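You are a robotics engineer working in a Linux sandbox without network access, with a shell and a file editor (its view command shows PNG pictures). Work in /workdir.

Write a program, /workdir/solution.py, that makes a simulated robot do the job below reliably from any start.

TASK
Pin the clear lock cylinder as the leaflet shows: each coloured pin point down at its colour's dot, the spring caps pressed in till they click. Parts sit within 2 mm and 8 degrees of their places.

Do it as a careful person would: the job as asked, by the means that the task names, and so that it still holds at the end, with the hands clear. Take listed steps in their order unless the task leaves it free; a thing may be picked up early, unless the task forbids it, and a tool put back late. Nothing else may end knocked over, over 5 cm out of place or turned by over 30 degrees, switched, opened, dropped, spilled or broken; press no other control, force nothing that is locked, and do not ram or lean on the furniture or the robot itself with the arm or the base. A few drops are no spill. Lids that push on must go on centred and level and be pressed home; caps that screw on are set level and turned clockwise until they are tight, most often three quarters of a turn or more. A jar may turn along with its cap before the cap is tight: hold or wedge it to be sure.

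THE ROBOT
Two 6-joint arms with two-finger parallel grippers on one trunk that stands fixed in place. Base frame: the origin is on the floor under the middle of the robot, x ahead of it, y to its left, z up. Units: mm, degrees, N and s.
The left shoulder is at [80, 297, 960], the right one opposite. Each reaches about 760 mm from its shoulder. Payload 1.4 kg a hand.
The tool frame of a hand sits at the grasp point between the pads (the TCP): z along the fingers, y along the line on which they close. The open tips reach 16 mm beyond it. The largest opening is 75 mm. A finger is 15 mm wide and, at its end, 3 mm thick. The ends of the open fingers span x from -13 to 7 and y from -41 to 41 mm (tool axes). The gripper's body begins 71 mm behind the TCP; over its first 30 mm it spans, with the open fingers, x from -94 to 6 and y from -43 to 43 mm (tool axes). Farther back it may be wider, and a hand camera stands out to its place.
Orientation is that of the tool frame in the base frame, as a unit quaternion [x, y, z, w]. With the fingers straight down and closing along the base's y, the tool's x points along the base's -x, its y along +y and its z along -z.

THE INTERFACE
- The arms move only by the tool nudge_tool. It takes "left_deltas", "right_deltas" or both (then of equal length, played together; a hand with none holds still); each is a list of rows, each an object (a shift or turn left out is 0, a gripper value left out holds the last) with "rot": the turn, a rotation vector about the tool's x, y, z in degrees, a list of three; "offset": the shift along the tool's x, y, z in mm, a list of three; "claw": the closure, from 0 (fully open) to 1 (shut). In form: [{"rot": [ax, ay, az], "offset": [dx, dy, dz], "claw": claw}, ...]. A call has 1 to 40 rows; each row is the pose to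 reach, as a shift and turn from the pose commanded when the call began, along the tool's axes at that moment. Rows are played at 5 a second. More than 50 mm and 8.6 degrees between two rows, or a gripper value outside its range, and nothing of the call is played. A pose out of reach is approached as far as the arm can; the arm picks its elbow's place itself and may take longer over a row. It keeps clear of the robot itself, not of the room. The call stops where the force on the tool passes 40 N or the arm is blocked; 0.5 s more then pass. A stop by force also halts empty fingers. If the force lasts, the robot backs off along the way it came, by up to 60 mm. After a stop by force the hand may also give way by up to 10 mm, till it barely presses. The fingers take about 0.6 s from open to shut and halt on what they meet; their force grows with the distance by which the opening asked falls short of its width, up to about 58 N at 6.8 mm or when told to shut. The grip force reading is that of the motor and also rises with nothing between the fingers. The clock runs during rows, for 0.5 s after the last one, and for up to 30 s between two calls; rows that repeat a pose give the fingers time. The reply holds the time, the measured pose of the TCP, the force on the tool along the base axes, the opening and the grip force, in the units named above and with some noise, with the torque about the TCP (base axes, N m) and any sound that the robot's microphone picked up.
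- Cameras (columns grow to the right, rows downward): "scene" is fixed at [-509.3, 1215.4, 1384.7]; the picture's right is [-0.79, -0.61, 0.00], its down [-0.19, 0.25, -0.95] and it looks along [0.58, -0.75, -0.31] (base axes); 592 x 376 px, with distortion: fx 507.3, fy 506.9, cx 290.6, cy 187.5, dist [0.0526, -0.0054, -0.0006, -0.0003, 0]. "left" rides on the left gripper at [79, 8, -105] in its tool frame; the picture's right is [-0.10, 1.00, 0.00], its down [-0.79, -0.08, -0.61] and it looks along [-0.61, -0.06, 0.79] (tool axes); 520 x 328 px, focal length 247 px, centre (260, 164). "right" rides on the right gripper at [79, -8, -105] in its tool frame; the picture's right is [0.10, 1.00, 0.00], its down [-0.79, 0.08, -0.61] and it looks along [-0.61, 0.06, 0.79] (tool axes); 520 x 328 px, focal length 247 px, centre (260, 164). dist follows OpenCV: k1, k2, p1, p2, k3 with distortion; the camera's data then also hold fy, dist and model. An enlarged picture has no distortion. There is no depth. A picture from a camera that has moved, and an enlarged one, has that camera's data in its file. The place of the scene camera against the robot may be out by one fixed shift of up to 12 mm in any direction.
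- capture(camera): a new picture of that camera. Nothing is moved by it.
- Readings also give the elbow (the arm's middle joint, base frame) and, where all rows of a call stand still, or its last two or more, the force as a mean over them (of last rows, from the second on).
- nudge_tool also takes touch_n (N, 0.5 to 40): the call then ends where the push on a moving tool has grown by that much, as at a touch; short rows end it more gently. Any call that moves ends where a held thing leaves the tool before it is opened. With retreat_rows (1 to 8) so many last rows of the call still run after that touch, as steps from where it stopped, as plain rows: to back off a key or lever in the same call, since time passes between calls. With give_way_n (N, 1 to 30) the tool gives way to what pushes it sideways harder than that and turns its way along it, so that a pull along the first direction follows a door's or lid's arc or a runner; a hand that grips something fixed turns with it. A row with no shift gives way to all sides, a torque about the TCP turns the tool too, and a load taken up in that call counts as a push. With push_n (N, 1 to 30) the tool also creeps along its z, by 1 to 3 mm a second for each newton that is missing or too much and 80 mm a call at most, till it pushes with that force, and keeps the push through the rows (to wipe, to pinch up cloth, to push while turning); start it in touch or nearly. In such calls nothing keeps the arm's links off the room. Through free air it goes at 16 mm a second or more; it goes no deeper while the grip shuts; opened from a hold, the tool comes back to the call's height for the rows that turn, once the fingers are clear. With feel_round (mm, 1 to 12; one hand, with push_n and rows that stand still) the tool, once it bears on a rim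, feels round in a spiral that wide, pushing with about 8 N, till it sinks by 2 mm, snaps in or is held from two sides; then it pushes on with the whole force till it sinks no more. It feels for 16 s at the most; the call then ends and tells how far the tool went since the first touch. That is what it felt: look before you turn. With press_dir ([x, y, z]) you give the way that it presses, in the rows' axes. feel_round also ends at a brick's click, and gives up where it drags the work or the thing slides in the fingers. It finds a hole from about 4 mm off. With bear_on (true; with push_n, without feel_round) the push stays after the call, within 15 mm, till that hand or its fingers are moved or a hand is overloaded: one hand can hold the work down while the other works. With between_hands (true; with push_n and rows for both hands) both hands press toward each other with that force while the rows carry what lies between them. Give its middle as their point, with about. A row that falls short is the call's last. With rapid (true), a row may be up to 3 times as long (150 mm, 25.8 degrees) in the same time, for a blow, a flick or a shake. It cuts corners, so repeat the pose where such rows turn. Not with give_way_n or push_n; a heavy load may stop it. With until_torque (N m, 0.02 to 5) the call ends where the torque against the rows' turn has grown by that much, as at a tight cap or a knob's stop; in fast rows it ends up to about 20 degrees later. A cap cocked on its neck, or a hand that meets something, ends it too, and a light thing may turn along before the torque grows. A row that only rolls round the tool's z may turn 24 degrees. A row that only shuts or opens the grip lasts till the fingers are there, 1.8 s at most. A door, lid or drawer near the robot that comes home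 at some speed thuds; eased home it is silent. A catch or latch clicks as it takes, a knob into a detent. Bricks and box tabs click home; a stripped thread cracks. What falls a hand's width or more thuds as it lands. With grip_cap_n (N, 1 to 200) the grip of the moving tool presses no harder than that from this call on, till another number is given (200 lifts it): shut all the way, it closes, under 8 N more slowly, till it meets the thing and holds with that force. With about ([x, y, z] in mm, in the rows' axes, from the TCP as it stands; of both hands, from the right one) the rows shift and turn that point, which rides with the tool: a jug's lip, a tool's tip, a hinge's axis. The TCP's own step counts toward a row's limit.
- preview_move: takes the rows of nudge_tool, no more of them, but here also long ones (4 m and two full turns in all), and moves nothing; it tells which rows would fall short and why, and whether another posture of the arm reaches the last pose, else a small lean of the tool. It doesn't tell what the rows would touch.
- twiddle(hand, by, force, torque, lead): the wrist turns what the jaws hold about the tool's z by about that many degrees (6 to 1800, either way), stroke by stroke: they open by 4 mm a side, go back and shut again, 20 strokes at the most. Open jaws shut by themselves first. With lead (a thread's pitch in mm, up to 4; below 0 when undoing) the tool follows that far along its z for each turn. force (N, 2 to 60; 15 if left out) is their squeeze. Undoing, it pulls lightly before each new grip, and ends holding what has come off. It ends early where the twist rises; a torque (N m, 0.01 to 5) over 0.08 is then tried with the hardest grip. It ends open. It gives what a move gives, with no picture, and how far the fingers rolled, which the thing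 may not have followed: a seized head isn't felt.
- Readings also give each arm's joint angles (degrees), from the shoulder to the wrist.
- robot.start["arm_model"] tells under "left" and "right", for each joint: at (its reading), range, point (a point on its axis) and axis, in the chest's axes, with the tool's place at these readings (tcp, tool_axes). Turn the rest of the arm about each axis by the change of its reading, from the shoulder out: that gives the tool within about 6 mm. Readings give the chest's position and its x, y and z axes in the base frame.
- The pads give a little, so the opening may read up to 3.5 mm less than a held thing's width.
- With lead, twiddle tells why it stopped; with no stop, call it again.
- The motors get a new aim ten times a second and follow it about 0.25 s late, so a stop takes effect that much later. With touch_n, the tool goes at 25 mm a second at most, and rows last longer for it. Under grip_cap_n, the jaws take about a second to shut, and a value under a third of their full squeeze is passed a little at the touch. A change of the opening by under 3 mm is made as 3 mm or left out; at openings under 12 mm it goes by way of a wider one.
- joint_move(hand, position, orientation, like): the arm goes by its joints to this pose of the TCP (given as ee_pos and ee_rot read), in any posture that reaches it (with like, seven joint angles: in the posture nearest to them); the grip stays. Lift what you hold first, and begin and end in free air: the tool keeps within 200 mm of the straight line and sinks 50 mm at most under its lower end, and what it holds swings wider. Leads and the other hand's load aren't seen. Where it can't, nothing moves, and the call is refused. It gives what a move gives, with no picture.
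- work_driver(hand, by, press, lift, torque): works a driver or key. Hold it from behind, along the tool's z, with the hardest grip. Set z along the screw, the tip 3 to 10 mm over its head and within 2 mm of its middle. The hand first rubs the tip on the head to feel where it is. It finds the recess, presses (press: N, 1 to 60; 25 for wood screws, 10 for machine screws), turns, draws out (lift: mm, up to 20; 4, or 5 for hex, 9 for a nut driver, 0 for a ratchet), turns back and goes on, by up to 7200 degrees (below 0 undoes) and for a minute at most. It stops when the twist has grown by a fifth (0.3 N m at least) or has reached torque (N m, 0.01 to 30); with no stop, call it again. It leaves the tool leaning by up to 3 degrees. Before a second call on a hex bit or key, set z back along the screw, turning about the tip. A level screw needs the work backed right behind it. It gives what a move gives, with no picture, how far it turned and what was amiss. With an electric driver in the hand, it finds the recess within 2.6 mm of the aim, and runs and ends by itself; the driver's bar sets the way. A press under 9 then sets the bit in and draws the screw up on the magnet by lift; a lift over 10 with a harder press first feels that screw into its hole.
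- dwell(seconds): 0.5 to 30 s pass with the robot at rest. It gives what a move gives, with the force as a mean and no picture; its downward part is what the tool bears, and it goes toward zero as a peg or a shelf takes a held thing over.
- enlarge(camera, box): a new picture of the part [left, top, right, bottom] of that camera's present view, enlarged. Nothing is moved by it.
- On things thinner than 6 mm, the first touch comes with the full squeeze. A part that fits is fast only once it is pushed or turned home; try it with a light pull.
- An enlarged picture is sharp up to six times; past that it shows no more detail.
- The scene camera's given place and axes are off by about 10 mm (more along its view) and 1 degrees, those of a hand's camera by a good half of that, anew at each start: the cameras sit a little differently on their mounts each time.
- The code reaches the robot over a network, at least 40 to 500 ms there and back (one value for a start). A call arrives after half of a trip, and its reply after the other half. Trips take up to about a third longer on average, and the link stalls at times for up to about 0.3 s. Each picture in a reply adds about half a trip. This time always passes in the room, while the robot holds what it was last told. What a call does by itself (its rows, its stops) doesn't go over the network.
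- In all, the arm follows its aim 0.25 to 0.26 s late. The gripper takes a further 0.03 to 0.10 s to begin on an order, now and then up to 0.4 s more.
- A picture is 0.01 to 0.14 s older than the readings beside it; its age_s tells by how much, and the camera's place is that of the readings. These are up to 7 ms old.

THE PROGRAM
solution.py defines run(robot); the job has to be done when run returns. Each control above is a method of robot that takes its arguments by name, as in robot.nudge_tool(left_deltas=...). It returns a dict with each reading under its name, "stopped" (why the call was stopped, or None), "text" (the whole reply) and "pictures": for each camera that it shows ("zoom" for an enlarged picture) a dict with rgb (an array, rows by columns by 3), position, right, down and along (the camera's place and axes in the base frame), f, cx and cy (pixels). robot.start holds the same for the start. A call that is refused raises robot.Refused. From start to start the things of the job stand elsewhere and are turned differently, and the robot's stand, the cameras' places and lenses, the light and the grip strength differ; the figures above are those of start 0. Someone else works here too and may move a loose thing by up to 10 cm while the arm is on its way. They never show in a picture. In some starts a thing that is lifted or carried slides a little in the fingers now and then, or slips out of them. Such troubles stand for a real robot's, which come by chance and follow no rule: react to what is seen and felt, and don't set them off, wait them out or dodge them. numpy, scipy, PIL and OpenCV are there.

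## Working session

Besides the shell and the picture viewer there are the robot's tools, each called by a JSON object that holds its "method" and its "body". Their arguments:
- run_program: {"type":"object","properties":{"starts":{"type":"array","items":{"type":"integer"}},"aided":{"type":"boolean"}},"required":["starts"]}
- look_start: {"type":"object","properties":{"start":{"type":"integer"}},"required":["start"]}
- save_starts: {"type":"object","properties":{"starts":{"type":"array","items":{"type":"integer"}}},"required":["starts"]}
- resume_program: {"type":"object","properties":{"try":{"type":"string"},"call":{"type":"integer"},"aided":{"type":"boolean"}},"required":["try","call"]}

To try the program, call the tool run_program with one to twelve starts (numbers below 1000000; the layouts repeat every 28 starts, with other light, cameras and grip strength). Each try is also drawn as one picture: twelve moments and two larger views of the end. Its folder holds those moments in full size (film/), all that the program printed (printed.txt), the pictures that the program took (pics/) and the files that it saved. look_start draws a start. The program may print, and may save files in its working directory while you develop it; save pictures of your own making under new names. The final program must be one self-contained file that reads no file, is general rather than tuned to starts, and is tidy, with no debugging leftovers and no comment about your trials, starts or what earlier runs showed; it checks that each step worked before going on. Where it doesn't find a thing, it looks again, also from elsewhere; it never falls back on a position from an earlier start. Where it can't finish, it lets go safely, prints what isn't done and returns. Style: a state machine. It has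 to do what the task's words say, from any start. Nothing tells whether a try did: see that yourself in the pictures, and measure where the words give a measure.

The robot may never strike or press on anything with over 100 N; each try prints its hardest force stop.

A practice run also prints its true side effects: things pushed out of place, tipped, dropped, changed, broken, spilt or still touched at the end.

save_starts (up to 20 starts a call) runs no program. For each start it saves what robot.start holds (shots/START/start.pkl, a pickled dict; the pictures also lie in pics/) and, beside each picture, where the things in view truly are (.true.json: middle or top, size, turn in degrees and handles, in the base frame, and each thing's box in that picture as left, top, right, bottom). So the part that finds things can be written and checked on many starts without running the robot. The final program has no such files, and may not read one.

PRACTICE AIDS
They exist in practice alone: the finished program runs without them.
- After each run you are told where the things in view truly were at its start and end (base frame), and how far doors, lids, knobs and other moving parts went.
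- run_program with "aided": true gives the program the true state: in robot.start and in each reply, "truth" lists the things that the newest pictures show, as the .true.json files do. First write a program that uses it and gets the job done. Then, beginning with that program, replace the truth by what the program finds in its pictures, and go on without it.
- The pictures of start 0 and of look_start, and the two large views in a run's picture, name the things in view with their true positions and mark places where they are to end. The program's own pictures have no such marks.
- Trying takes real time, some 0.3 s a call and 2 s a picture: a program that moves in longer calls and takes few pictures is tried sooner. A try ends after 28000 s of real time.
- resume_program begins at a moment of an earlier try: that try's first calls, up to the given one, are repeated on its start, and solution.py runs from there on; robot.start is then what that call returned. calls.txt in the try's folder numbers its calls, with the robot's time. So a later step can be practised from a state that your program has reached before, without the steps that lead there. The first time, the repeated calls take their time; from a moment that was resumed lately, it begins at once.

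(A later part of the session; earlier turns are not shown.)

```bash
cd /workdir; cat runs/056_start2025/out.txt | cut -c1-200 | head -150; ls runs/056_start2025
```

```text
#302 RESUMED 051_start2025 survey
#302 == survey t=0
#303     grip pad [  75.8 -245.1   95.1] F [0.0, -0.1, 0.0] gap 0.0
#308   loc right OK 0.69 [-0.1  0.   0.1] lock [ 0.3 -0.2  0.1]
#313   loc right OK 0.7 [ 0.1 -0.2  0.1] lock [ 0.3 -0.3  0.1]
#318   loc right OK 0.65 [-0.4 -0.4 -0.1] lock [ 0.4 -0.3  0.1]
#318 leaflet (array([182.,  24.]), np.float64(-4.0))
#318 KEYS 0.49 key(109.7,-175.2,13.7 [ 11.5 -90.1  12.1])
#318 SELECT {'key': 1} 0.37 key48
#318 LOOSE {} cap(-121.9,-50.2,30.7 h141 t0) cap(-122.0,-92.1,30.9 h-33 t0) cap(-122.0,34.0,30.8 h-64 t0) cap(-121.9,-8.0,30.9 h-124 t0) blue(-32.1,222.1,26.8 h-59 t0) green(-89.0,199.0,23.6 h-112 t0)
#318 == rescue t=601
#318 == choose t=601
#318 PLAN key(109.7,-175.2,13.6 [ 11.5 -90.1  12.1]) right bore None cost 16.42 6 8.81 w 63.68 69.68 z [-0.93 -0.33 -0.17] [  5.  67.  49.  41.  13. -35.]
#318 == approach t=601
#322   loc right OK 0.51 [-1.9  1.  -0.9] lock [-0.1 -0.3  0.1]
#322   fit 0.76 (0.76 1) key(110.4,-173.9,13.0 [ 11.9 -89.1  11.8]) d [ 0.7  1.3 -0.6] [ 0.1 -0.5 -1. ]
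#322 == grasp t=615
#323     glide pad [ 130.  -237.5   49.2] miss [ 2.3 -0.5  3.8  0.2 -0.  -0.1] F [-3.6, 0.5, 0.3] gap 69.2
#324     trim pad [ 131.2 -238.7   50.3] miss [1.1 0.7 2.7 0.6 0.  0.1] F [-4.1, -0.4, -0.2] gap 69.2
#325     glide pad [ 134.2 -237.8   20.8] miss [-2.  -0.  -3.8  0.1  0.6 -0.1] F [-2.2, 0.5, 3.3] gap 69.2
#331     trim pad [ 135.9 -237.3   18.2] miss [-3.7 -0.5 -1.2 -0.2  1.4  0. ] F [3.5, 0.3, 1.9] gap 69.2
#332     glide pad [ 136.2 -237.8   18.2] miss [-3.9 -0.  -3.1 -0.   1.  -0. ] F [-2.5, 0.7, 1.6] gap 69.2
#333     grip pad [ 136.6 -237.3   18.6] F [2.8, 1.4, 3.2] gap 61.4
#334     glide tip [ 80.9 -77.3  63. ] [ 12.  -88.5  11.7] F [-6.0, 0.1, -1.7] gap 61.4
#334 == carry t=638
#334 == swing t=638
#336   loc right OK 0.85 [-1.3 -0.1 -1.3] lock [-0.1 -0.3  0.1]
#337 STOP stopped in row 1 (right hand): the held thing left the tool; the commanded pose is now the measured one []
#339     grip tip [ 69.2 -95.5 130.9] [-19.9 -95.1 -24.2] F [0.5, 0.2, 0.1] gap 24.4
Setback: the key slipped out of the fingers
#340 == recover t=648
#341 == survey t=650
#346   loc right OK 0.71 [0.7 0.2 0.1] lock [-0.1 -0.3  0.1]
#352   loc right OK 0.84 [-0.   0.1 -0.2] lock [-0.1 -0.3  0.1]
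#357   loc right OK 0.68 [ 0.2 -0.4  0.9] lock [-0.1 -0.3  0.1]
#357 KEYS 0.50 key(21.8,-196.5,29.4 [-14.4 -91.1 -27.2]) 0.50 key(21.8,-196.5,29.5 [-14.3 -91.  -27.2])
#357 SELECT {'key': 1} 0.37 key49
#357 LOOSE {} cap(-121.9,-50.2,30.7 h141 t0) cap(-122.0,-92.1,30.9 h-33 t0) cap(-122.0,34.0,30.8 h-64 t0) cap(-121.9,-8.0,30.9 h-124 t0) blue(-32.1,222.1,26.8 h-59 t0) green(-89.0,199.0,23.6 h-112 t0)
#357 == rescue t=675
#357 == choose t=675
#357 PLAN key(21.8,-196.5,29.4 [-14.4 -91.1 -27.2]) right bore None cost 7.65 6 0.04 w 63.68 73.68 z [-0.93 -0.33 -0.17] [  3.  32. 115.   1.   5.   5.]
#357 == approach t=675
#361   loc right OK 0.85 [-0.1  1.5 -0.2] lock [-0.1 -0.3  0.1]
#361   fit 0.91 (0.91 1) key(21.8,-196.3,28.5 [-14.1 -90.5 -27.1]) d [ 0.   0.1 -0.9] [ 0.1 -0.  -0.7]
#361 == grasp t=688
#362     glide pad [  -5.1 -259.3   22. ] miss [ 1.3  0.6  0.6 -0.  -0.3  0.1] F [-1.2, -0.6, 1.0] gap 74.1
#364     trim pad [  -3.4 -259.    22.7] miss [-0.5  0.3 -0.1 -0.1  0.1  0.1] F [-0.2, -1.2, 0.9] gap 74.1
#365     glide pad [  -3.9 -259.    21.7] miss [ 0.   0.3 -1.1  0.1  0.1  0.1] F [0.1, -0.9, 3.2] gap 74.1
#366     grip pad [  -3.6 -258.4   21.7] F [0.8, -1.2, 2.5] gap 61.6
#367     glide tip [  65.6 -108.2   87.3] [-14.1 -90.5 -27.3] F [0.0, -0.2, -1.9] gap 61.6
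#367 == carry t=702
#367 == swing t=702
#369   loc right OK 0.84 [ 0.1  0.1 -0. ] lock [-0.1 -0.3  0.1]
#370 STOP stopped in row 1 (right hand): the held thing left the tool; the commanded pose is now the measured one []
#372     grip tip [ 73.6 -94.  131.5] [-20.1 -96.1 -24.4] F [1.4, 0.3, 0.3] gap 27.4
Setback: the key slipped out of the fingers
#373 == recover t=711
#374 == survey t=712
#379   loc right OK 0.76 [ 0.5 -0.1 -0.1] lock [-0.8 -0.3  0. ]
#384   loc right OK 0.67 [ 1.  -0.5 -0. ] lock [-0.8 -0.3  0. ]
#390   loc right OK 0.72 [ 0.2  0.  -0.2] lock [-0.8 -0.3  0. ]
#390 KEYS 0.51 key(-4.6,-197.0,14.3 [-16.9 -88.2 -16.9]) 0.51 key(-4.6,-197.0,14.3 [-16.9 -88.2 -16.9]) 0.26 key(136.7,-127.1,29.4 [ -7.3 -17.9  -1.3])
#390 SELECT {'key': 1} 0.37 key50
#390 LOOSE {} cap(-121.9,-50.2,30.7 h141 t0) cap(-122.0,-92.1,30.9 h-33 t0) cap(-122.0,34.0,30.8 h-64 t0) cap(-121.9,-8.0,30.9 h-124 t0) blue(-32.1,222.1,26.8 h-59 t0) green(-89.0,199.0,23.6 h-112 t0)
#390 == rescue t=738
#390 == choose t=738
#390 PLAN key(-4.6,-197.0,14.3 [-16.9 -88.2 -16.9]) right bore None cost 7.61 6 0.0 w 63.68 73.68 z [-0.99 -0.09 -0.05] [ 6. 44. 91. 34. -0.  0.]
#390 == approach t=738
#394   loc right OK 0.86 [-0.5  0.1  0.2] lock [-0.7 -0.3  0. ]
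#394   fit 0.85 (0.85 1) key(-4.3,-196.8,13.5 [-17.  -89.5 -16.8]) d [ 0.3  0.3 -0.8] [ 0.  -0.1  1.3]
#394 == grasp t=750
#395     glide pad [ -24.5 -260.5   51.7] miss [ 0.5 -0.2  1.2 -0.  -0.2 -0.1] F [-1.0, 0.4, 0.8] gap 74.1
#395     trim pad [ -24.5 -260.5   51.7] miss [ 0.5 -0.2  1.2 -0.  -0.2 -0.1] F [-1.0, 0.4, 0.8] gap 74.1
#396     glide pad [ -26.3 -260.9   16.5] miss [ 2.3 -0.1  0.4  0.1 -0.5 -0.1] F [-0.3, -0.2, 1.3] gap 74.1
#398     trim pad [ -24.9 -261.2   16.5] miss [ 0.9  0.2  0.4  0.2 -0.1 -0.2] F [1.0, -0.9, -0.4] gap 74.1
#399     glide pad [ -25.1 -260.6   15.7] miss [ 1.1 -0.4 -0.7 -0.  -0.2 -0.3] F [-2.6, -0.1, 2.8] gap 74.1
#400     grip pad [ -25.5 -260.2   15.7] F [-2.6, 0.3, 2.5] gap 61.6
#401     glide tip [  32.9 -104.8   54.6] [-17.4 -89.4 -17.1] F [-0.8, 0.6, -1.9] gap 61.6
#401 == carry t=766
#401 == swing t=766
#403   loc right OK 0.88 [ 0.3 -0.2  0. ] lock [-0.6 -0.3  0.1]
#404     grip tip [ 67.7 -96.7 151.9] [ -18.2 -111.9  -28.2] F [0.7, 0.4, -0.9] gap 62.6
#407   fit 0.82 (0.82 1) key(14.7,63.7,36.3 [  -8.6 -145.9  -31.3]) d [-2.6  2.5 -3.4] [ 3.7  0.5 -1.2]
#408     grip tip [ -1.2 -90.8  53.5] [-24.1   1.   -0.5] F [2.2, -0.1, -2.2] gap 61.6
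#408 == carry t=775
#410   loc right OK 0.71 [ 0.   0.  -0.1] lock [-0.5 -0.3  0.1]
#412   fit 0.83 (0.83 1) key(15.4,63.9,35.3 [  -9.5 -145.9  -30.5]) d [ 0.7  0.2 -1. ] [0.4 0.8 0.1]
#412 == slide_in t=777
#415     trim tip [ -5.  -46.3  59.2] [-0.1  0.1 -0.2] F [-0.1, -0.1, -0.5] gap 61.6
#416     glide tip [ -5.3 -40.3  59.7] [ 0.2  0.1 -0.1] F [0.3, -0.6, -0.6] gap 61.6
#417     lean tip [ -6.  -35.9  58.2] [ 0.5  0.3 -0.1] F [-0.4, -0.8, -1.6] gap 61.6
#418     glide tip [ -8.5 -22.8  61.5] [0.9 0.4 0.3] F [-3.2, 0.0, -0.8] gap 61.6
#419     glide tip [-8.3 -1.6 65.7] [ 1.4 -0.2  0.9] F [-2.3, -0.4, -0.5] gap 61.6
#420     glide tip [-8.5 21.4 60.7] [0.7 0.1 0.6] F [-1.5, -1.5, -0.7] gap 61.6
#421     glide tip [-8.5 44.2 60.6] [0.7 0.2 0.5] F [-2.0, -1.0, -0.9] gap 61.6
#422     glide tip [-8.3 67.1 60. ] [ 0.5 -0.1  0.5] F [-0.7, -0.9, -0.7] gap 61.6
#423     glide tip [-7.8 86.7 60.7] [ 0.7 -0.1  0.5] F [-1.6, -0.9, -1.5] gap 61.6
#424     glide tip [-7.4 86.4 60.5] [ 0.6 -0.2  0.4] F [-0.8, 0.0, -1.2] gap 61.6
#425     grip pad [ -5.4 -82.5  58.9] F [-0.1, -0.7, -0.3] gap 73.6
#426     glide pad [-34.5 -99.5 100.5] miss [-0.2 -2.8  0.7 -0.4  0.2  0.1] F [2.5, 1.1, -1.3] gap 73.6
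#426 == push_home t=810
#427     grip pad [ -37.3 -100.6   99. ] F [2.3, -0.1, -1.3] gap 0.0
#429     glide pad [  -5.8 -107.2   48.2] miss [-0.6 -0.2  1.9 -0.5  0.   0.1] F [-3.2, -1.0, -0.1] gap 0.0
#430     lean pad [  -6.7 -105.4   48.6] F [-5.0, -3.9, -0.2] gap 0.0
#431     glide pad [ -10.  -120.    46.8] miss [ 3.3 -0.4  1.8  0.5 -0.5 -0.3] F [-1.9, -0.2, -0.1] gap 0.0
#431 == check_seat t=823
#434   loc right OK 0.86 [ 0.1 -0.3  0.2] lock [-0.1 -0.1  0.1]
#434   fit 0.5 (0.50 21) core(-5.2,31.2,58.6 [ 0.1 -0.1  0.1]) d [-0.1  0.1 -0.2] [0.1 0.  0.1]
#434   fit 0.69 (0.69 1) key(-5.6,-0.7,57.8 [ 0.1 -0.1 -0.1]) d [-0.5  0.8 -1. ] [ 0.1 -0.1  0.1]
#434 == finish t=828
Not done: chamber 1 lacks its key pin; chamber 2 lacks its key pin; chamber 3 lacks its key pin; chamber 4 lacks its key pin; chamber 5 lacks its key pin; chamber 6 lacks its key pin
calls 435 real 235 cpu 21
calls.txt
ck
d_322_pre_key.jpg
d_361_pre_key.jpg
d_394_pre_key.jpg
d_407_hand_key.jpg
d_412_hand_key.jpg
film
film.png
log.pk
out.txt
pics
printed.txt
solution.py
views.pk
```

```bash
cd /workdir; ls; ls src my ex; wc -l src/*.py; cat my/b.sh; cat ex/key2.py; cat my/final.py
```

```text
__pycache__
ex
my
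pics
runs
shots
solution.py
src
start0
sur
ex:
body.py
cal.py
cases
dangle.py
e1.py
e2.py
e3.py
e4.py
e5.py
e6.py
e7.py
e8.py
full.py
h.py
key.py
key2.py
r.py
s1.py
watchcap.py
x.py

my:
G.pkl
G4.pkl
T.pkl
T3.pkl
T4.pkl
a.png
b.png
b.sh
ba.py
ba2.py
ba3.py
ba4.py
ba5.py
ba6.py
body.pkl
c.png
cand
cand.py
capR.pkl
capfit.py
capfit2.py
capfit3.py
capfit4.py
cmp.py
coll.py
core.py
core2.py
cp.py
cs.py
dh.py
drv.py
e1.py
e2.py
e3.py
ed.py
f1.txt
f2.txt
fc.py
ff.py
final.py
final_042.py
final_047.py
final_048.py
final_052.py
fr.pkl
fr.py
fs.py
fuzz.py
fw.py
fz1.py
insp.pkl
jf.py
keep1008
kf.py
kf2.py
kf3.py
kf4.py
kf5.py
kf6.py
kp.py
ks.py
kt.py
l19.py
lag2.py
lagt.py
lib.py
links.py
m.py
m_left_0.png
m_left_18.png
m_left_27.png
m_left_9.png
m_right_0.png
m_right_18.png
m_right_27.png
m_right_9.png
m_scene_0.png
m_scene_18.png
m_scene_27.png
m_scene_9.png
mem.py
mock.py
mont.py
near.py
o.sh
o1.txt
o2.txt
pe.py
pe0.txt
pe1.txt
pp.py
reach.py
reach2.py
replan.py
rl.py
rough.py
s.sh
slid.py
slips.py
src_030
src_033
src_036b
src_040
src_041
src_044
src_047
src_048
src_051
src_flat
st.py
t.py
t1.py
t2.py
t3.py
t4.py
t5.py
tab.py
tf.py
ti.py
tp.py
when.py
why.py
why2.py

src:
a_base.py
b_edges.py
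c_room.py
d_arm.py
dev.py
e_parts.py
f_find.py
g_plan.py
h_job.py
kin0.py
x0.py
x1.py
z_run.py
   202 src/a_base.py
   356 src/b_edges.py
   120 src/c_room.py
   410 src/d_arm.py
   135 src/dev.py
   202 src/e_parts.py
   485 src/f_find.py
   328 src/g_plan.py
   598 src/h_job.py
    31 src/kin0.py
    40 src/x0.py
    82 src/x1.py
     3 src/z_run.py
  2992 total
#!/bin/bash
# b.sh ex/file.py ... : builds a development solution.py
cd /workdir
( for f in src/[a-h]_*.py src/dev.py "$@"; do cat $f; echo; echo; done ) > solution.py && python3 -m py_compile solution.py
_ch=Job.choose
def choose(self): return self.finish if 'key' in self.seated or self.setbacks>6 else _ch(self)
choose.__name__='choose';Job.choose=choose
_k=Search.fallen_key
def _key(self,spots):
    r=_k(self,spots);D('KEYS',' '.join('%.2f %s'%(s,_pd(p)) for s,p in sorted(r,key=lambda e:-e[0])[:4]));return r
Search.fallen_key=_key
@dev
def run(robot):
    j,s=resume('051_start2025',302);j.setbacks=0;j.run(s)
import glob
files=sorted(glob.glob('/workdir/src/[a-h]_*.py'))+['/workdir/src/z_run.py']
open('/workdir/solution.py','w').write('\n\n\n'.join(open(f).read().strip('\n') for f in files)+'\n')
```

```bash
cd /workdir; cat src/h_job.py
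```

```text
# ---------------------------------------------------------------- the job

KIT = collections.Counter(core=1, key=1, driver=6, cap=6, **dict.fromkeys(PIN_LENGTH, 1))
BENCH_MIDDLE = np.array([-50, 100, 0])
LOOKOUTS = list(itertools.product(((22, 88, 76), (5, 100, 72), (30, 70, 70)), (0, -15, 15)))
MOST_SETBACKS = 12                                  # in a row, with no part fitted in between
MOST_TIME = 4000                                    # seconds, after which no new step is begun


class Job:
    """The state machine. Each state is a method that returns the next one."""

    def __init__(self, robot):
        self.robot = robot
        self.arms = [Arm(robot, 'left'), Arm(robot, 'right')]
        self.arms[0].other, self.arms[1].other = self.arms[::-1]
        self.rng = np.random.default_rng(1)
        self.loose = []                             # parts whose places are known, not yet fitted
        self.seated = {}                            # core and key, once they are in
        self.stacks = [[] for _ in CHAMBERS]        # what each chamber holds
        self.clicked = set()                        # chambers whose caps are home
        self.dots = None                            # each chamber's colour
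        self.last_seen = None                       # where a part went missing
        self.ghosts = []                            # parts that were not where they seemed to be
        self.pending = None                         # the state that a setback must not skip
        self.arm = self.part = self.plan = self.site = self.goal = self.gap = None
        self.layer = self.tries = self.setbacks = self.lookout = 0

    # ---- getting about

    def parts(self):
        return self.loose + [part.moved(Lock.frame) for part in sum(self.stacks, [*self.seated.values()])]

    def rods(self, but=None):
        return (rods_of(part for part in self.parts() if part is not but)
                + body_rods(*[arm.root[:3, 3] for arm in self.arms]))

    def go(self, arm, q, gap=None):
        """Takes an arm to other joint readings by a free way, the other arm resting at home."""
        if joint_room(q) < -2:
            raise Trouble(f'the {arm.name} hand cannot reach')
        if q is not arm.home:
            self.park(arm.other)
        self.arm = arm
        if gap is not None and gap < arm.gap - 3:
            arm.grip(gap)
        rods = self.rods() + [(ball[:3], EZ, ball[3], ball[3] + 10) for ball in arm.other.balls()]
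        balls = np.vstack([hand_balls(width) for width in {arm.gap, arm.gap if gap is None else gap}])
        if arm.held:
            balls = np.vstack([balls, carried(arm.held.frame, arm.held.balls())])

        def room(path):
            return clearance(np.array([np.vstack([carried(arm.tool(at), balls), link_balls(arm.root, at)])
                                       for at in path]), rods)

        if not arm.travel(*arm.route(q, room), gap=gap):
            raise Trouble(f'the {arm.name} arm was stopped on its way')

    def park(self, arm):
        if np.abs(arm.q - arm.home).max() > 5:
            self.go(arm, arm.home)

    def peer(self, point, sight, distance):
        """Brings the camera that suits best to look at a point along a direction."""
        def fault(eyes):
            return 100 * norm(unit(point - eyes) - unit(sight))

        places = [(arm, viewpoint(arm, point, distance, fault, self.rods())) for arm in self.arms]
        arm, q = min(places, key=lambda place: fault(apply(place[0].tool(place[1]), place[0].lens[:3, 3]))
                     + 20 * (place[0] is not self.arm))
        self.go(arm, q)
        return arm

    def watch(self, arm, *sights):
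        """Close-ups, each given as (point, span), with the hand's place corrected by them."""
        views = arm.at_rest(lambda: [arm.snap(), *itertools.starmap(arm.close_up, sights)])
        arm.locate(views, self.rods() + (arm.load().rods() if arm.held else []))
        return views[1:]

    # ---- finding the kit and the hands' true places

    def find_kit(self, arm):
        """Gives an arm a first idea of where it stands; each attempt looks from a new posture."""
        arm.unlearn()
        ahead = -25 * arm.side
        if arm.other.in_kit is not None:
            ahead = heading(apply(arm.other.shoulder @ inv(arm.other.root), (-90, 40, 0)) - arm.shoulder[:3, 3])
        for _ in LOOKOUTS:
            posture, sweep = LOOKOUTS[self.lookout % len(LOOKOUTS)]
            self.lookout += 1
            arm.travel(np.array([ahead + sweep * arm.side, *posture, 0, 0]))
            view = arm.snap()
            view.camera = shifted(arm.shoulder @ forward(arm.q) @ arm.mount, -BENCH_HEIGHT * EZ)
            camera = find_kit(view)
            if camera is not None:
                arm.in_kit = shifted(arm.shoulder, camera[:3, 3] - view.eye - BENCH_HEIGHT * EZ)
                x, information, *_ = fit_camera([view], camera, np.diag([1, 1, 1, .2, .2, .2])**2)
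                arm.learn(camera @ twist(x), information)
                return
        raise Trouble(f'the {arm.name} camera does not find the kit')

    def calibrate(self, arm):
        """Looks at the kit from ever more different postures, then at the fingers."""
        rng, lock, matched = np.random.default_rng(self.setbacks), Lock.frame, []
        for _ in range(20000):
            target = rng.uniform((-120, 100 * arm.side, MAT_Z), (0, 160 + 100 * arm.side, MAT_Z))
            axes = attitude(rng.uniform(-100, 100), rng.uniform(-25, 25), rng.normal() * 12)
            sight, lens = axes @ (-.45, 0, .89), axes @ arm.mount[:3, 3]
            distance = (rng.uniform(180, 215) + lens[2] - MAT_Z) / sight[2]
            q = arm.solve(pose(axes, target + sight * distance - lens))
            near = np.abs(q - arm.q).max() < 25 + 20 * sum(matched)
            if near and joint_room(q) > 2 and q[2] < 135 and abs(q[4]) < 40:
                arm.travel(q)
                matched.append(arm.locate([arm.at_rest(arm.snap)]) > .6 - .02 * self.setbacks)
                if len(matched) > min(sum(matched) + 1, 12):
                    break
                if sum(matched) >= 7:
                    arm.learn_fingers()
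                    if arm.knows_fingers:
                        return
        Lock.frame = lock
        raise Trouble(f'the {arm.name} hand cannot be calibrated')

    def wake(self):
        for arm in self.arms:
            arm.anchor()
        for arm in self.arms:
            arm.travel(arm.home, gap=0)
        for arm in self.arms:
            if not arm.knows_fingers:
                self.find_kit(arm)
                self.calibrate(arm)
                self.lookout = 0
                arm.travel(arm.home, gap=0)
        return self.survey

    # ---- finding the parts

    def overlook(self, count, middle, spread):
        """Views down on the bench, most of them round a place."""
        spots = bench_spots(30)
        weights = 1 / (1 + (norm(spots[:, :2] - middle[:2]) / spread)**4)
        views = []
        for arm, q in vantages(self.arms, spots, weights, count, self.rng):
            self.go(arm, q, gap=0)
            views.append(arm.at_rest(arm.panorama))
            arm.locate(views[-1:], self.rods())
        return views

    def missing(self):
        return KIT - collections.Counter(part.kind for part in self.parts())

    def forget(self, part):
        """Has a part looked for anew, doubting what was taken for it."""
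        self.loose.remove(part)
        self.ghosts.append(part)

    def survey(self):
        """Looks for the missing parts: where one was last seen, all over the bench, then at its end."""
        end = BENCH_MIDDLE + (-500 if 'core' in self.missing() else 280) * EY
        rounds, views = [(11, BENCH_MIDDLE, 400, .2), (4, end, 150, .2)], []
        if self.last_seen is not None and len(self.ghosts) < 2:
            rounds[:0] = [(3, self.last_seen, 80, .37), (3, self.last_seen, 160, .35)]
        self.last_seen = None
        for count, middle, spread, least in rounds:
            if not self.missing():
                break
            views += self.overlook(count, middle, spread)
            if Leaflet.frame is None:
                Leaflet.frame = find_leaflet(views)
            candidates = [(score - .08 * sum(overlap(part, ghost) for ghost in self.ghosts), part)
                          for score, part in Search(views).candidates(self.missing(), middle, 1.7 * spread)]
            self.loose += [refit(part, views, 1)[0]
                           for part in select(candidates, self.missing(), self.parts(), least)]
        return self.rescue if self.dots else self.read_dots

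    def read_dots(self):
        """Reads the dots from fairly wide views, as a close one of the dark plinth washes them out."""
        middle = Lock.to_kit([DOT_X, np.mean(CHAMBERS), DOT_Z])
        for sight, span in (((1, 0, -.8), 200), ((1, .6, -1.5), 260), ((1, -.6, -.5), 120)):
            order, margin = dot_colours(self.watch(self.peer(middle, sight, 230), (middle, span)))
            if margin > .25 - .015 * self.setbacks:
                self.dots = order
                return self.rescue
        raise Trouble('the dots cannot be read')

    # ---- taking a part

    def kind_for(self, chamber):
        return (self.dots[chamber], 'driver', 'cap')[self.layer]

    def due(self):
        """The kinds and sites of which one is to be done next, by the leaflet's order."""
        for kind in ('core', 'key'):
            if kind not in self.seated:
                return [(kind, bore_site(kind))]
        self.layer = min(*map(len, self.stacks), 2)
        return [(self.kind_for(k), hole_site(k))
                for k, stack in enumerate(self.stacks) if len(stack) == self.layer]

    def rescue(self):
        """Plans to stand a cap in the rack that leans on the board's edge and could roll off the bench."""
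        holes = [hole for hole in range(len(CHAMBERS), len(CHAMBERS + RACK))
                 if all(norm(part.middle - mouth_of(hole)) > 15 for part in self.loose)]
        for part in self.loose if self.setbacks < 4 and not self.seated else []:
            if part.kind == 'cap' and .2 < abs(part.axis[2]) < .98:
                source = site_of(part)
                plans = [best_plan(self.arms, 'cap', source, hole_site(hole), self.rods(part), EASY + 8)
                         for hole in holes]
                if any(plans):
                    self.part, self.plan = part, min(filter(None, plans), key=lambda plan: plan.cost)
                    return self.approach
        return self.choose

    def choose(self):
        """Settles on a part and a plan for it: straight to its site, or by way of a better place."""
        due, options = self.due(), []
        self.pending, self.tries = None, 0
        if not due or self.setbacks >= MOST_SETBACKS:
            return self.finish
        for part in sorted(self.loose, key=lambda part: (part.axis[2] > .9) == (part.kind == 'cap')):
            sites = sorted((site for kind, site in due if kind == part.kind),
                           key=lambda site: abs(site.frames[0, 1, 3] - part.middle[1]))
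            source = site_of(part)
            for site in sites[:1] + sites[1:][-1:]:
                plan = best_plan(self.arms, part.kind, source, site, self.rods(part), HOPELESS)
                options.append((plan.cost if plan else HOPELESS, plan, part, source, site))
                if options[-1][0] < EASY:
                    self.part, self.plan = part, plan
                    return self.approach
        for cost, plan, part, source, site in sorted(options, key=lambda option: option[0]):
            if cost > EASY + 8:
                plan = relay_plan(self.arms, part.kind, source, site, self.rods(part),
                                  cost - 2 if plan else 2 * cost, self.rng) or plan
            if plan:
                self.part, self.plan = part, plan
                return self.approach
        for part in {option[2] for option in options}:
            self.forget(part)
        if 'key' in self.seated:
            self.pending = self.inspect
        raise Trouble(f'no {due[0][0]} is found within reach')

    def approach(self):
        """Brings the open fingers over the part and makes sure of how it lies."""
        arm, part, pick = self.plan.arm, self.part, self.plan.pick
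        try:
            self.go(arm, arm.solve(backed(pick.tool, site_of(part).approach[2])), pick.gap)
        except Trouble:
            arm.shunned.append(pick.tool)
            raise
        found = confirm(part, self.watch(arm, *sights_of(part)), self.rods(part))
        if found is None:
            self.forget(part)
            self.last_seen = part.middle
            raise Trouble(f'the {part.kind} is not where it was seen')
        change = found.frame @ inv(part.frame)
        if part.small:
            change = pose(swing(part.axis, found.axis), found.middle) @ pose(at=-part.middle)
        much = norm(found.middle - part.middle) > 4 or norm(turn_of(change)) > 10
        part.frame, self.goal = found.frame, change @ pick.tool
        if much:
            raise Trouble(f'the {part.kind} lies otherwise than was thought')
        return self.grasp

    def grasp(self):
        arm, part, grip = self.arm, self.part, self.plan.grip
        around = opened(self.goal, (self.plan.pick.gap - grip.width) * part.small)
        above = backed(around, .8 * site_of(part).approach[2])
        if norm(arm.miss(above, 9 * EZ)[:2]) > 2.5:
            arm.glide(above, 6)
            arm.trim(above, 9 * EZ, (2, 2, 4), 3, 2)
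        if not arm.glide(around, 6) or arm.miss(around, 9 * EZ)[2] < -5:
            raise Trouble(f'the fingers cannot get down to the {part.kind}')
        arm.trim(around, 9 * EZ, (1, 1, 1), 2)
        if around[2, 3] > self.goal[2, 3] + .7 or grip.deeper:
            arm.glide(shifted(self.goal, -grip.deeper * EZ))
        held = Part(part.kind, inv(arm.tool()) @ self.goal @ inv(grip.frame))
        arm.grip(0)
        if not max(grip.width - 7, 2) < arm.gap < grip.width + 2:
            arm.grip(self.plan.pick.gap)
            raise Trouble(f'the fingers missed the {part.kind}')
        self.loose.remove(part)
        arm.held, self.site = squared(held), self.plan.site
        width = arm.gap
        arm.glide(shifted(self.goal, site_of(part).approach), 6)
        if part.small and arm.gap < width - 2:
            arm.glide(shifted(self.goal, 2 * EZ), 6)
            self.gap, self.last_seen = self.plan.pick.gap, part.middle
            self.let_go(above)
            raise Trouble(f'the {part.kind} slid in the fingers and was put back')
        return self.carry

    def gauge(self):
        """Finds how the held part sits in the fingers, and by how much that has changed."""
        arm, before = self.arm, self.arm.held
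        if self.site.name == 'hole':
            self.watch(arm, (mouth_of(self.site.hole), 70))
        else:
            self.watch(arm)
        views = [arm.close_up(*sight) for sight in sights_of(arm.load())]
        found = fit_in_hand(before, arm.tool(), views)
        if found is None and self.site.name != 'mat':
            raise Trouble(f'the {before.kind} is not seen in the fingers')
        arm.held = found or before
        return angle(arm.held.axis, before.axis) + norm(arm.held.middle - before.middle)

    def carry(self):
        """Takes the held part to where its way into the site begins."""
        arm, site = self.arm, self.site
        for _ in range(3):
            if site.name == 'bore' and hanging(arm.held) is not arm.held:
                return self.swing
            stand = site.release(arm, self.plan.grip._replace(frame=inv(arm.held.frame)), self.rods())
            self.goal, self.gap = stand.tool @ arm.held.frame, stand.gap
            self.go(arm, arm.solve(shifted(stand.tool, site.approach)))
            if self.gauge() < 8:
                break
        return dict(bore=self.slide_in, hole=self.drop_in, mat=self.lay_down)[site.name]

    def swing(self):
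        """Eases the grip on a key that is held askew, till its own weight turns it upright."""
        arm, hung = self.arm, hanging(self.arm.held)
        axes = attitude(0, HANGING_TILT)
        tip = (LOCK_X, LOCK_FRONT - 70, MAT_Z + 30)
        self.go(arm, arm.solve(pinch(axes, tip, hung.tip)))
        self.watch(arm)
        for force in (3, 2, 1, 1):
            arm.grip(0, force)
            arm.play([arm.aim] * 8)
            found = fit_in_hand(hung, arm.tool(), [arm.close_up(*sight) for sight in sights_of(hung.moved(arm.tool()))])
            if found and hanging(found) is found:
                arm.held = found
                break
        arm.grip(0)
        if arm.held is not found:
            raise Trouble('the key does not swing upright')
        return self.carry

    # ---- letting it go where it belongs

    def let_go(self, clear):
        """Opens the fingers and takes the hand to a pose clear of the part."""
        self.arm.held = None
        self.arm.grip(self.gap)
        self.arm.glide(clear, 6)

    def fitted(self, check):
        """Notes that a part has gone in, and which state is to make sure of it."""
        self.pending, self.ghosts, self.setbacks = check, [], 0
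        for arm in self.arms:
            arm.shunned, arm.sounds = [], ''

    def lay_down(self):
        arm = self.arm
        tool = self.goal @ inv(arm.held.frame)
        arm.glide(shifted(tool, 3 * EZ), 6)
        arm.trim(shifted(tool, 2 * EZ), arm.held.middle, (3, 3, 1.5), 1.5, 3)
        arm.glide(shifted(tool, -.5 * EZ), 1)
        place = min(self.site.frames, key=lambda frame: np.abs(frame - self.goal).sum())
        self.loose.insert(0, Part(arm.held.kind, place))
        self.let_go(backed(arm.tool(), self.site.approach[2]))
        return self.choose

    def slide_in(self):
        """Feels the core into the housing, or the key into the core, and slides it along."""
        arm, kind = self.arm, self.arm.held.kind
        way, last = TRAVEL[kind], (inv(seat_of(kind)) @ self.goal)[2, 3]
        inward = Lock.frame[:3, 1]

        def short():
            return apply(inv(seat_of(kind)), arm.load().tip)[2]

        def tool(back):
            return seat_of(kind, back) @ inv(arm.held.frame)

        def feel(rest, push, sideways):
            toward = unit(arm.miss(tool(short()), nose)[:3])
            arm.lean(rest, nose, sweeping(push * inward, sideways * toward))

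        for _ in range(5):
            nose = apply(arm.held.frame, NOSE[kind])
            if short() > way + 20:
                arm.glide(tool(way + 12), 5)
            arm.trim(tool(way + 4), nose, (.7, 1.5, .8), .8, 4)
            arm.glide(tool(way - 2), 3)
            rest = arm.aim
            for sideways in (1.2, 1.6, 2, 2.4):
                if short() > way - 4:
                    feel(rest, 1.2, sideways)
            stalls, step = 3 * (short() > way - 3), 8
            for _ in range(60):
                before = short()
                if stalls >= 3 or before <= last + 4:
                    break
                arm.glide(tool(max(before - step, last)), 5, push=arm.give(arm.q, nose, 1.5 * inward))
                if short() > before - 3:
                    feel(arm.aim, 1 + stalls, 2)
                stalls, step = (stalls + 1, 8) if short() > before - 3 else (0, min(step + 6, 20))
            if short() < max(last + 8, 35):
                break
            arm.glide(tool(way + 12), 5)
            self.gauge()
        else:
            raise Trouble(f'the {kind} does not go in')
        arm.glide(arm.tool(), 5)
        self.seated[kind] = arm.load().moved(inv(Lock.frame))
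        self.fitted(self.check_seat)
        self.let_go(arm.tool() @ pose(at=-55 * EZ))
        return self.push_home

    def push_home(self):
        """Pushes with the shut fingers on the end of the core, or of the key once that is in."""
        kind, part = list(self.seated.items())[-1]
        inward, short = Lock.frame[:3, 1], max(SEATED[kind][1] - part.tip[1], 0)
        arm, tool, pad = best_touch([self.arm, self.arm.other], apply(seat_of(kind), BUTT[kind]),
                                    -(short + 18) * inward, rods_of(self.loose))
        self.go(arm, arm.solve(shifted(tool, -(short + 18) * inward)), gap=0)
        arm.glide(shifted(tool, -2 * inward), 4, push=arm.give(arm.q, pad, inward))
        arm.lean(arm.aim, pad, (1 + .2 * min(self.tries, 3)) * np.r_[0:6, 5, 5, 3, 0][:, None] * inward)
        arm.glide(shifted(arm.tool(), -15 * inward), 5)
        self.seated = {kind: Part(kind, pose(ALONG_BORE, SEATED[kind])) for kind in self.seated}
        self.tries += 1
        return self.check_seat

    def check_seat(self):
        """Looks how far core and key are in."""
        def fit(guess, shift):
            return guess.fit(views, np.diag([.3, .5, 2 * shift, .1, .1, 3])**2)

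        kind, last = list(self.seated.items())[-1]
        front = Lock.to_kit([LOCK_X, LOCK_FRONT - 20 + last.tip[1] - SEATED[kind][1], BORE_Z])
        views = self.watch(self.peer(front, (1, .8, -1), 190), (front, 100))
        for part in self.seated.values():
            short = SEATED[part.kind][1] - part.tip[1]
            guesses = [Part(part.kind, seat_of(part.kind, short + more)) for more in (0, *range(-8, 72, 8))]
            found, share = best_fit(guesses[0], fit, guesses[1:], .6)
            if share > .35:
                part.frame = inv(Lock.frame) @ found.frame
        if share <= .35:
            self.last_seen, self.pending = Lock.to_kit(self.seated.pop(kind).middle), None
            raise Trouble(f'the {kind} is not seen in the lock')
        if all(abs(part.tip[1] - SEATED[part.kind][1]) < .9 + .3 * self.tries for part in self.seated.values()):
            return self.choose
        if self.tries > 3:
            self.pending = self.push_home
            raise Trouble(f'the {kind} does not go home')
        return self.push_home

    def drop_in(self):
        """Feels a pin or cap into the mouth of its hole, and lets it go there."""
        arm, hole = self.arm, self.site.hole
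        out = unit((mouth_of(hole) - arm.root[:3, 3]) * (1, 1, 0))

        def height():
            return (arm.load().tip - mouth_of(hole))[2]

        def astray():
            return norm((arm.load().tip - mouth_of(hole))[:2]) > 7

        def tool(above):
            return pose(self.goal[:3, :3], mouth_of(hole) + above * EZ + offset * out) @ inv(arm.held.frame)

        for offset in (-1, -2.5, .5, -1, -4, 2):
            arm.glide(tool(4), 4)
            arm.trim(tool(3), arm.held.tip, (.8, .8, 2), 1.5, 3)
            arm.glide(tool(-3), 2)
            for k in range(2):
                if height() > -5 and not astray():
                    share = np.linspace(0, 1, 13)[:, None]
                    round_about = (5 * np.cos(2 * np.pi * share) * out
                                   + 2.5 * np.sin(2 * np.pi * share) * np.cross(EZ, out))
                    arm.lean(arm.solve(tool(-1)), arm.held.tip, (k + .3 + share) / 3.3 * round_about - 3.5 * EZ)
            if height() < -3.6 and not astray():
                arm.glide(tool(-sink_of(inv(arm.held.frame))), 3)
                if height() < -4:
                    break
            arm.glide(shifted(arm.tool(), (3 - min(height(), 0)) * EZ), 4)
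            arm.glide(tool(10), 4)
            if self.gauge() > 8:
                self.setbacks += 1
                return self.carry if self.setbacks < MOST_SETBACKS else self.recover
        else:
            raise Trouble(f'the {arm.held.kind} does not go into its hole')
        if hole >= len(CHAMBERS):
            self.loose.append(Part('cap', pose(at=mouth_of(hole) - CAP_SHANK * EZ)))
            self.let_go(backed(arm.tool(), 25))
            return self.rescue
        self.stacks[hole].append(in_chamber(arm.held.kind, hole))
        self.fitted(self.inspect)
        self.let_go(backed(arm.tool(), 25))
        if self.unpressed():
            return self.press
        return self.inspect if len(set(map(len, self.stacks))) == 1 else self.choose

    def unpressed(self):
        return [k for k, stack in enumerate(self.stacks) if len(stack) == 3 and k not in self.clicked]

    def press(self):
        """Presses a cap with the shut fingertips, ever harder, till it clicks."""
        chamber = self.unpressed()[0]
        cap = self.stacks[chamber][-1]
        top = Lock.to_kit(cap.tip + (cap.length + 1) * EZ)
        arm, tool, pad = best_touch([self.arm, self.arm.other], top, -EZ, rods_of(self.loose))
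        self.go(arm, arm.solve(shifted(tool, 15 * EZ)), gap=0)
        self.watch(arm, (top, 60))
        arm.glide(shifted(tool, 4 * EZ), 4)
        arm.trim(shifted(tool, 3 * EZ), pad, (1, 1, 2), 2)
        arm.glide(shifted(tool, -EZ), 2)
        for force in range(8, 33, 4):
            centring = np.clip(.7 * arm.miss(tool, pad)[:3] * (1, 1, 0), -3, 3)
            growing = np.arange(force - 3 if force > 8 else 1, force + 1)[:, None]
            pressed = arm.lean(arm.solve(tool), pad, centring - growing * EZ)
            if not pressed or 'snap' in arm.sounds or norm(arm.miss(tool, pad)[:3] * (1, 1, .8)) > 6:
                break
        arm.lean(arm.q, pad, -np.linspace(force * pressed, 0, 6)[:, None] * EZ)
        arm.glide(shifted(tool, 20 * EZ))
        self.tries += 1
        if 'snap' not in arm.sounds:
            raise Trouble('a cap did not click')
        self.clicked.add(chamber)
        self.fitted(self.inspect)
        return self.inspect if len(set(map(len, self.stacks))) == 1 else self.choose

    def inspect(self):
        """Looks through the housing's side which chambers hold their part of the layer in work."""
        parts = [in_chamber(self.kind_for(k), k) for k in range(len(CHAMBERS))]
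        middle, seen = Lock.to_kit(LOCK_MIDDLE + (95, 105, 125)[self.layer] * EZ), set(self.clicked)
        for sight in ((1, 0, -.6), (1, .4, -.5), (1, -.4, -.7)):
            views = self.watch(self.peer(middle, sight, 220), (middle + 27 * EY, 70), (middle - 27 * EY, 70))
            seen |= {k for k, part in enumerate(parts) if seen_in_lock(part, views)}
            if seen >= {k for k, stack in enumerate(self.stacks) if len(stack) > self.layer}:
                break
        for k, stack in enumerate(self.stacks):
            stack[self.layer:] = [parts[k]] * (k in seen)
        return self.press if self.unpressed() and self.tries < 3 else self.survey

    # ---- when something goes wrong, and the end

    def recover(self):
        """Gets the hand clear, and what it holds laid down, and goes on from what is known."""
        arm, tired = self.arm, self.setbacks >= MOST_SETBACKS
        if arm is None:
            return self.finish if tired else self.wake
        arm.shunned.append(arm.tool())
        if arm.held:
            if self.setbacks > MOST_SETBACKS + 3:
                return self.abandon
            if arm.held.kind != 'key' or self.site.name == 'mat' or self.setbacks > 4:
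                self.site = refuge(arm.held.kind, self.rods(), self.rng)
            return self.carry
        if arm.lost:
            part, arm.lost = arm.lost, None
            self.last_seen = part.middle
            if self.seated and self.site.name == 'hole' and norm(part.tip - mouth_of(self.site.hole)) < 30:
                self.pending = self.inspect
            if self.site.name == 'bore' and norm(part.tip - seat_of(part.kind)[:3, 3]) < TRAVEL[part.kind] - 10:
                self.seated[part.kind], self.pending = part.moved(inv(Lock.frame)), self.check_seat
        arm.travel(*arm.risen(arm.q, 40))
        return self.finish if tired else self.pending or self.survey

    def abandon(self):
        """Lowers a part that cannot be carried on till it meets something, and leaves it there."""
        arm, tool, rods = self.arm, self.arm.tool(), self.rods()
        self.gap = min(arm.gap + 10, FULL_GAP)
        balls = np.vstack([hand_balls(self.gap), carried(arm.held.frame, arm.held.balls())])
        while clearance(carried(tool, balls), rods) > 1 and joint_room(arm.solve(shifted(tool, -EZ))) > 0:
            tool = shifted(tool, -EZ)
        arm.glide(tool, 4)
        self.let_go(backed(tool, 30))
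        return self.finish

    def finish(self):
        for arm in self.arms:
            if self.arm is None:
                arm.travel(arm.home)
            else:
                self.park(arm)

    def report(self):
        left = [f'the {kind} is not in' for kind in ('core', 'key') if kind not in self.seated]
        for k, stack in enumerate(self.stacks):
            if k not in self.clicked:
                lacks = ('its key pin', 'its driver pin', 'its spring cap', 'the click of its cap')[len(stack)]
                left.append(f'chamber {k + 1} lacks {lacks}')
        print('Not done: ' + '; '.join(left) if left else 'The cylinder is pinned.')

    def run(self, state):
        while state:
            if self.arms[0].reply['time'] > MOST_TIME:
                self.setbacks = max(self.setbacks, MOST_SETBACKS)
            try:
                state = state()
            except (Trouble, self.robot.Refused) as trouble:
                print('Setback:', trouble)
                self.setbacks += 1
                state = self.recover if self.setbacks < MOST_SETBACKS + 8 else None
        self.report()
```

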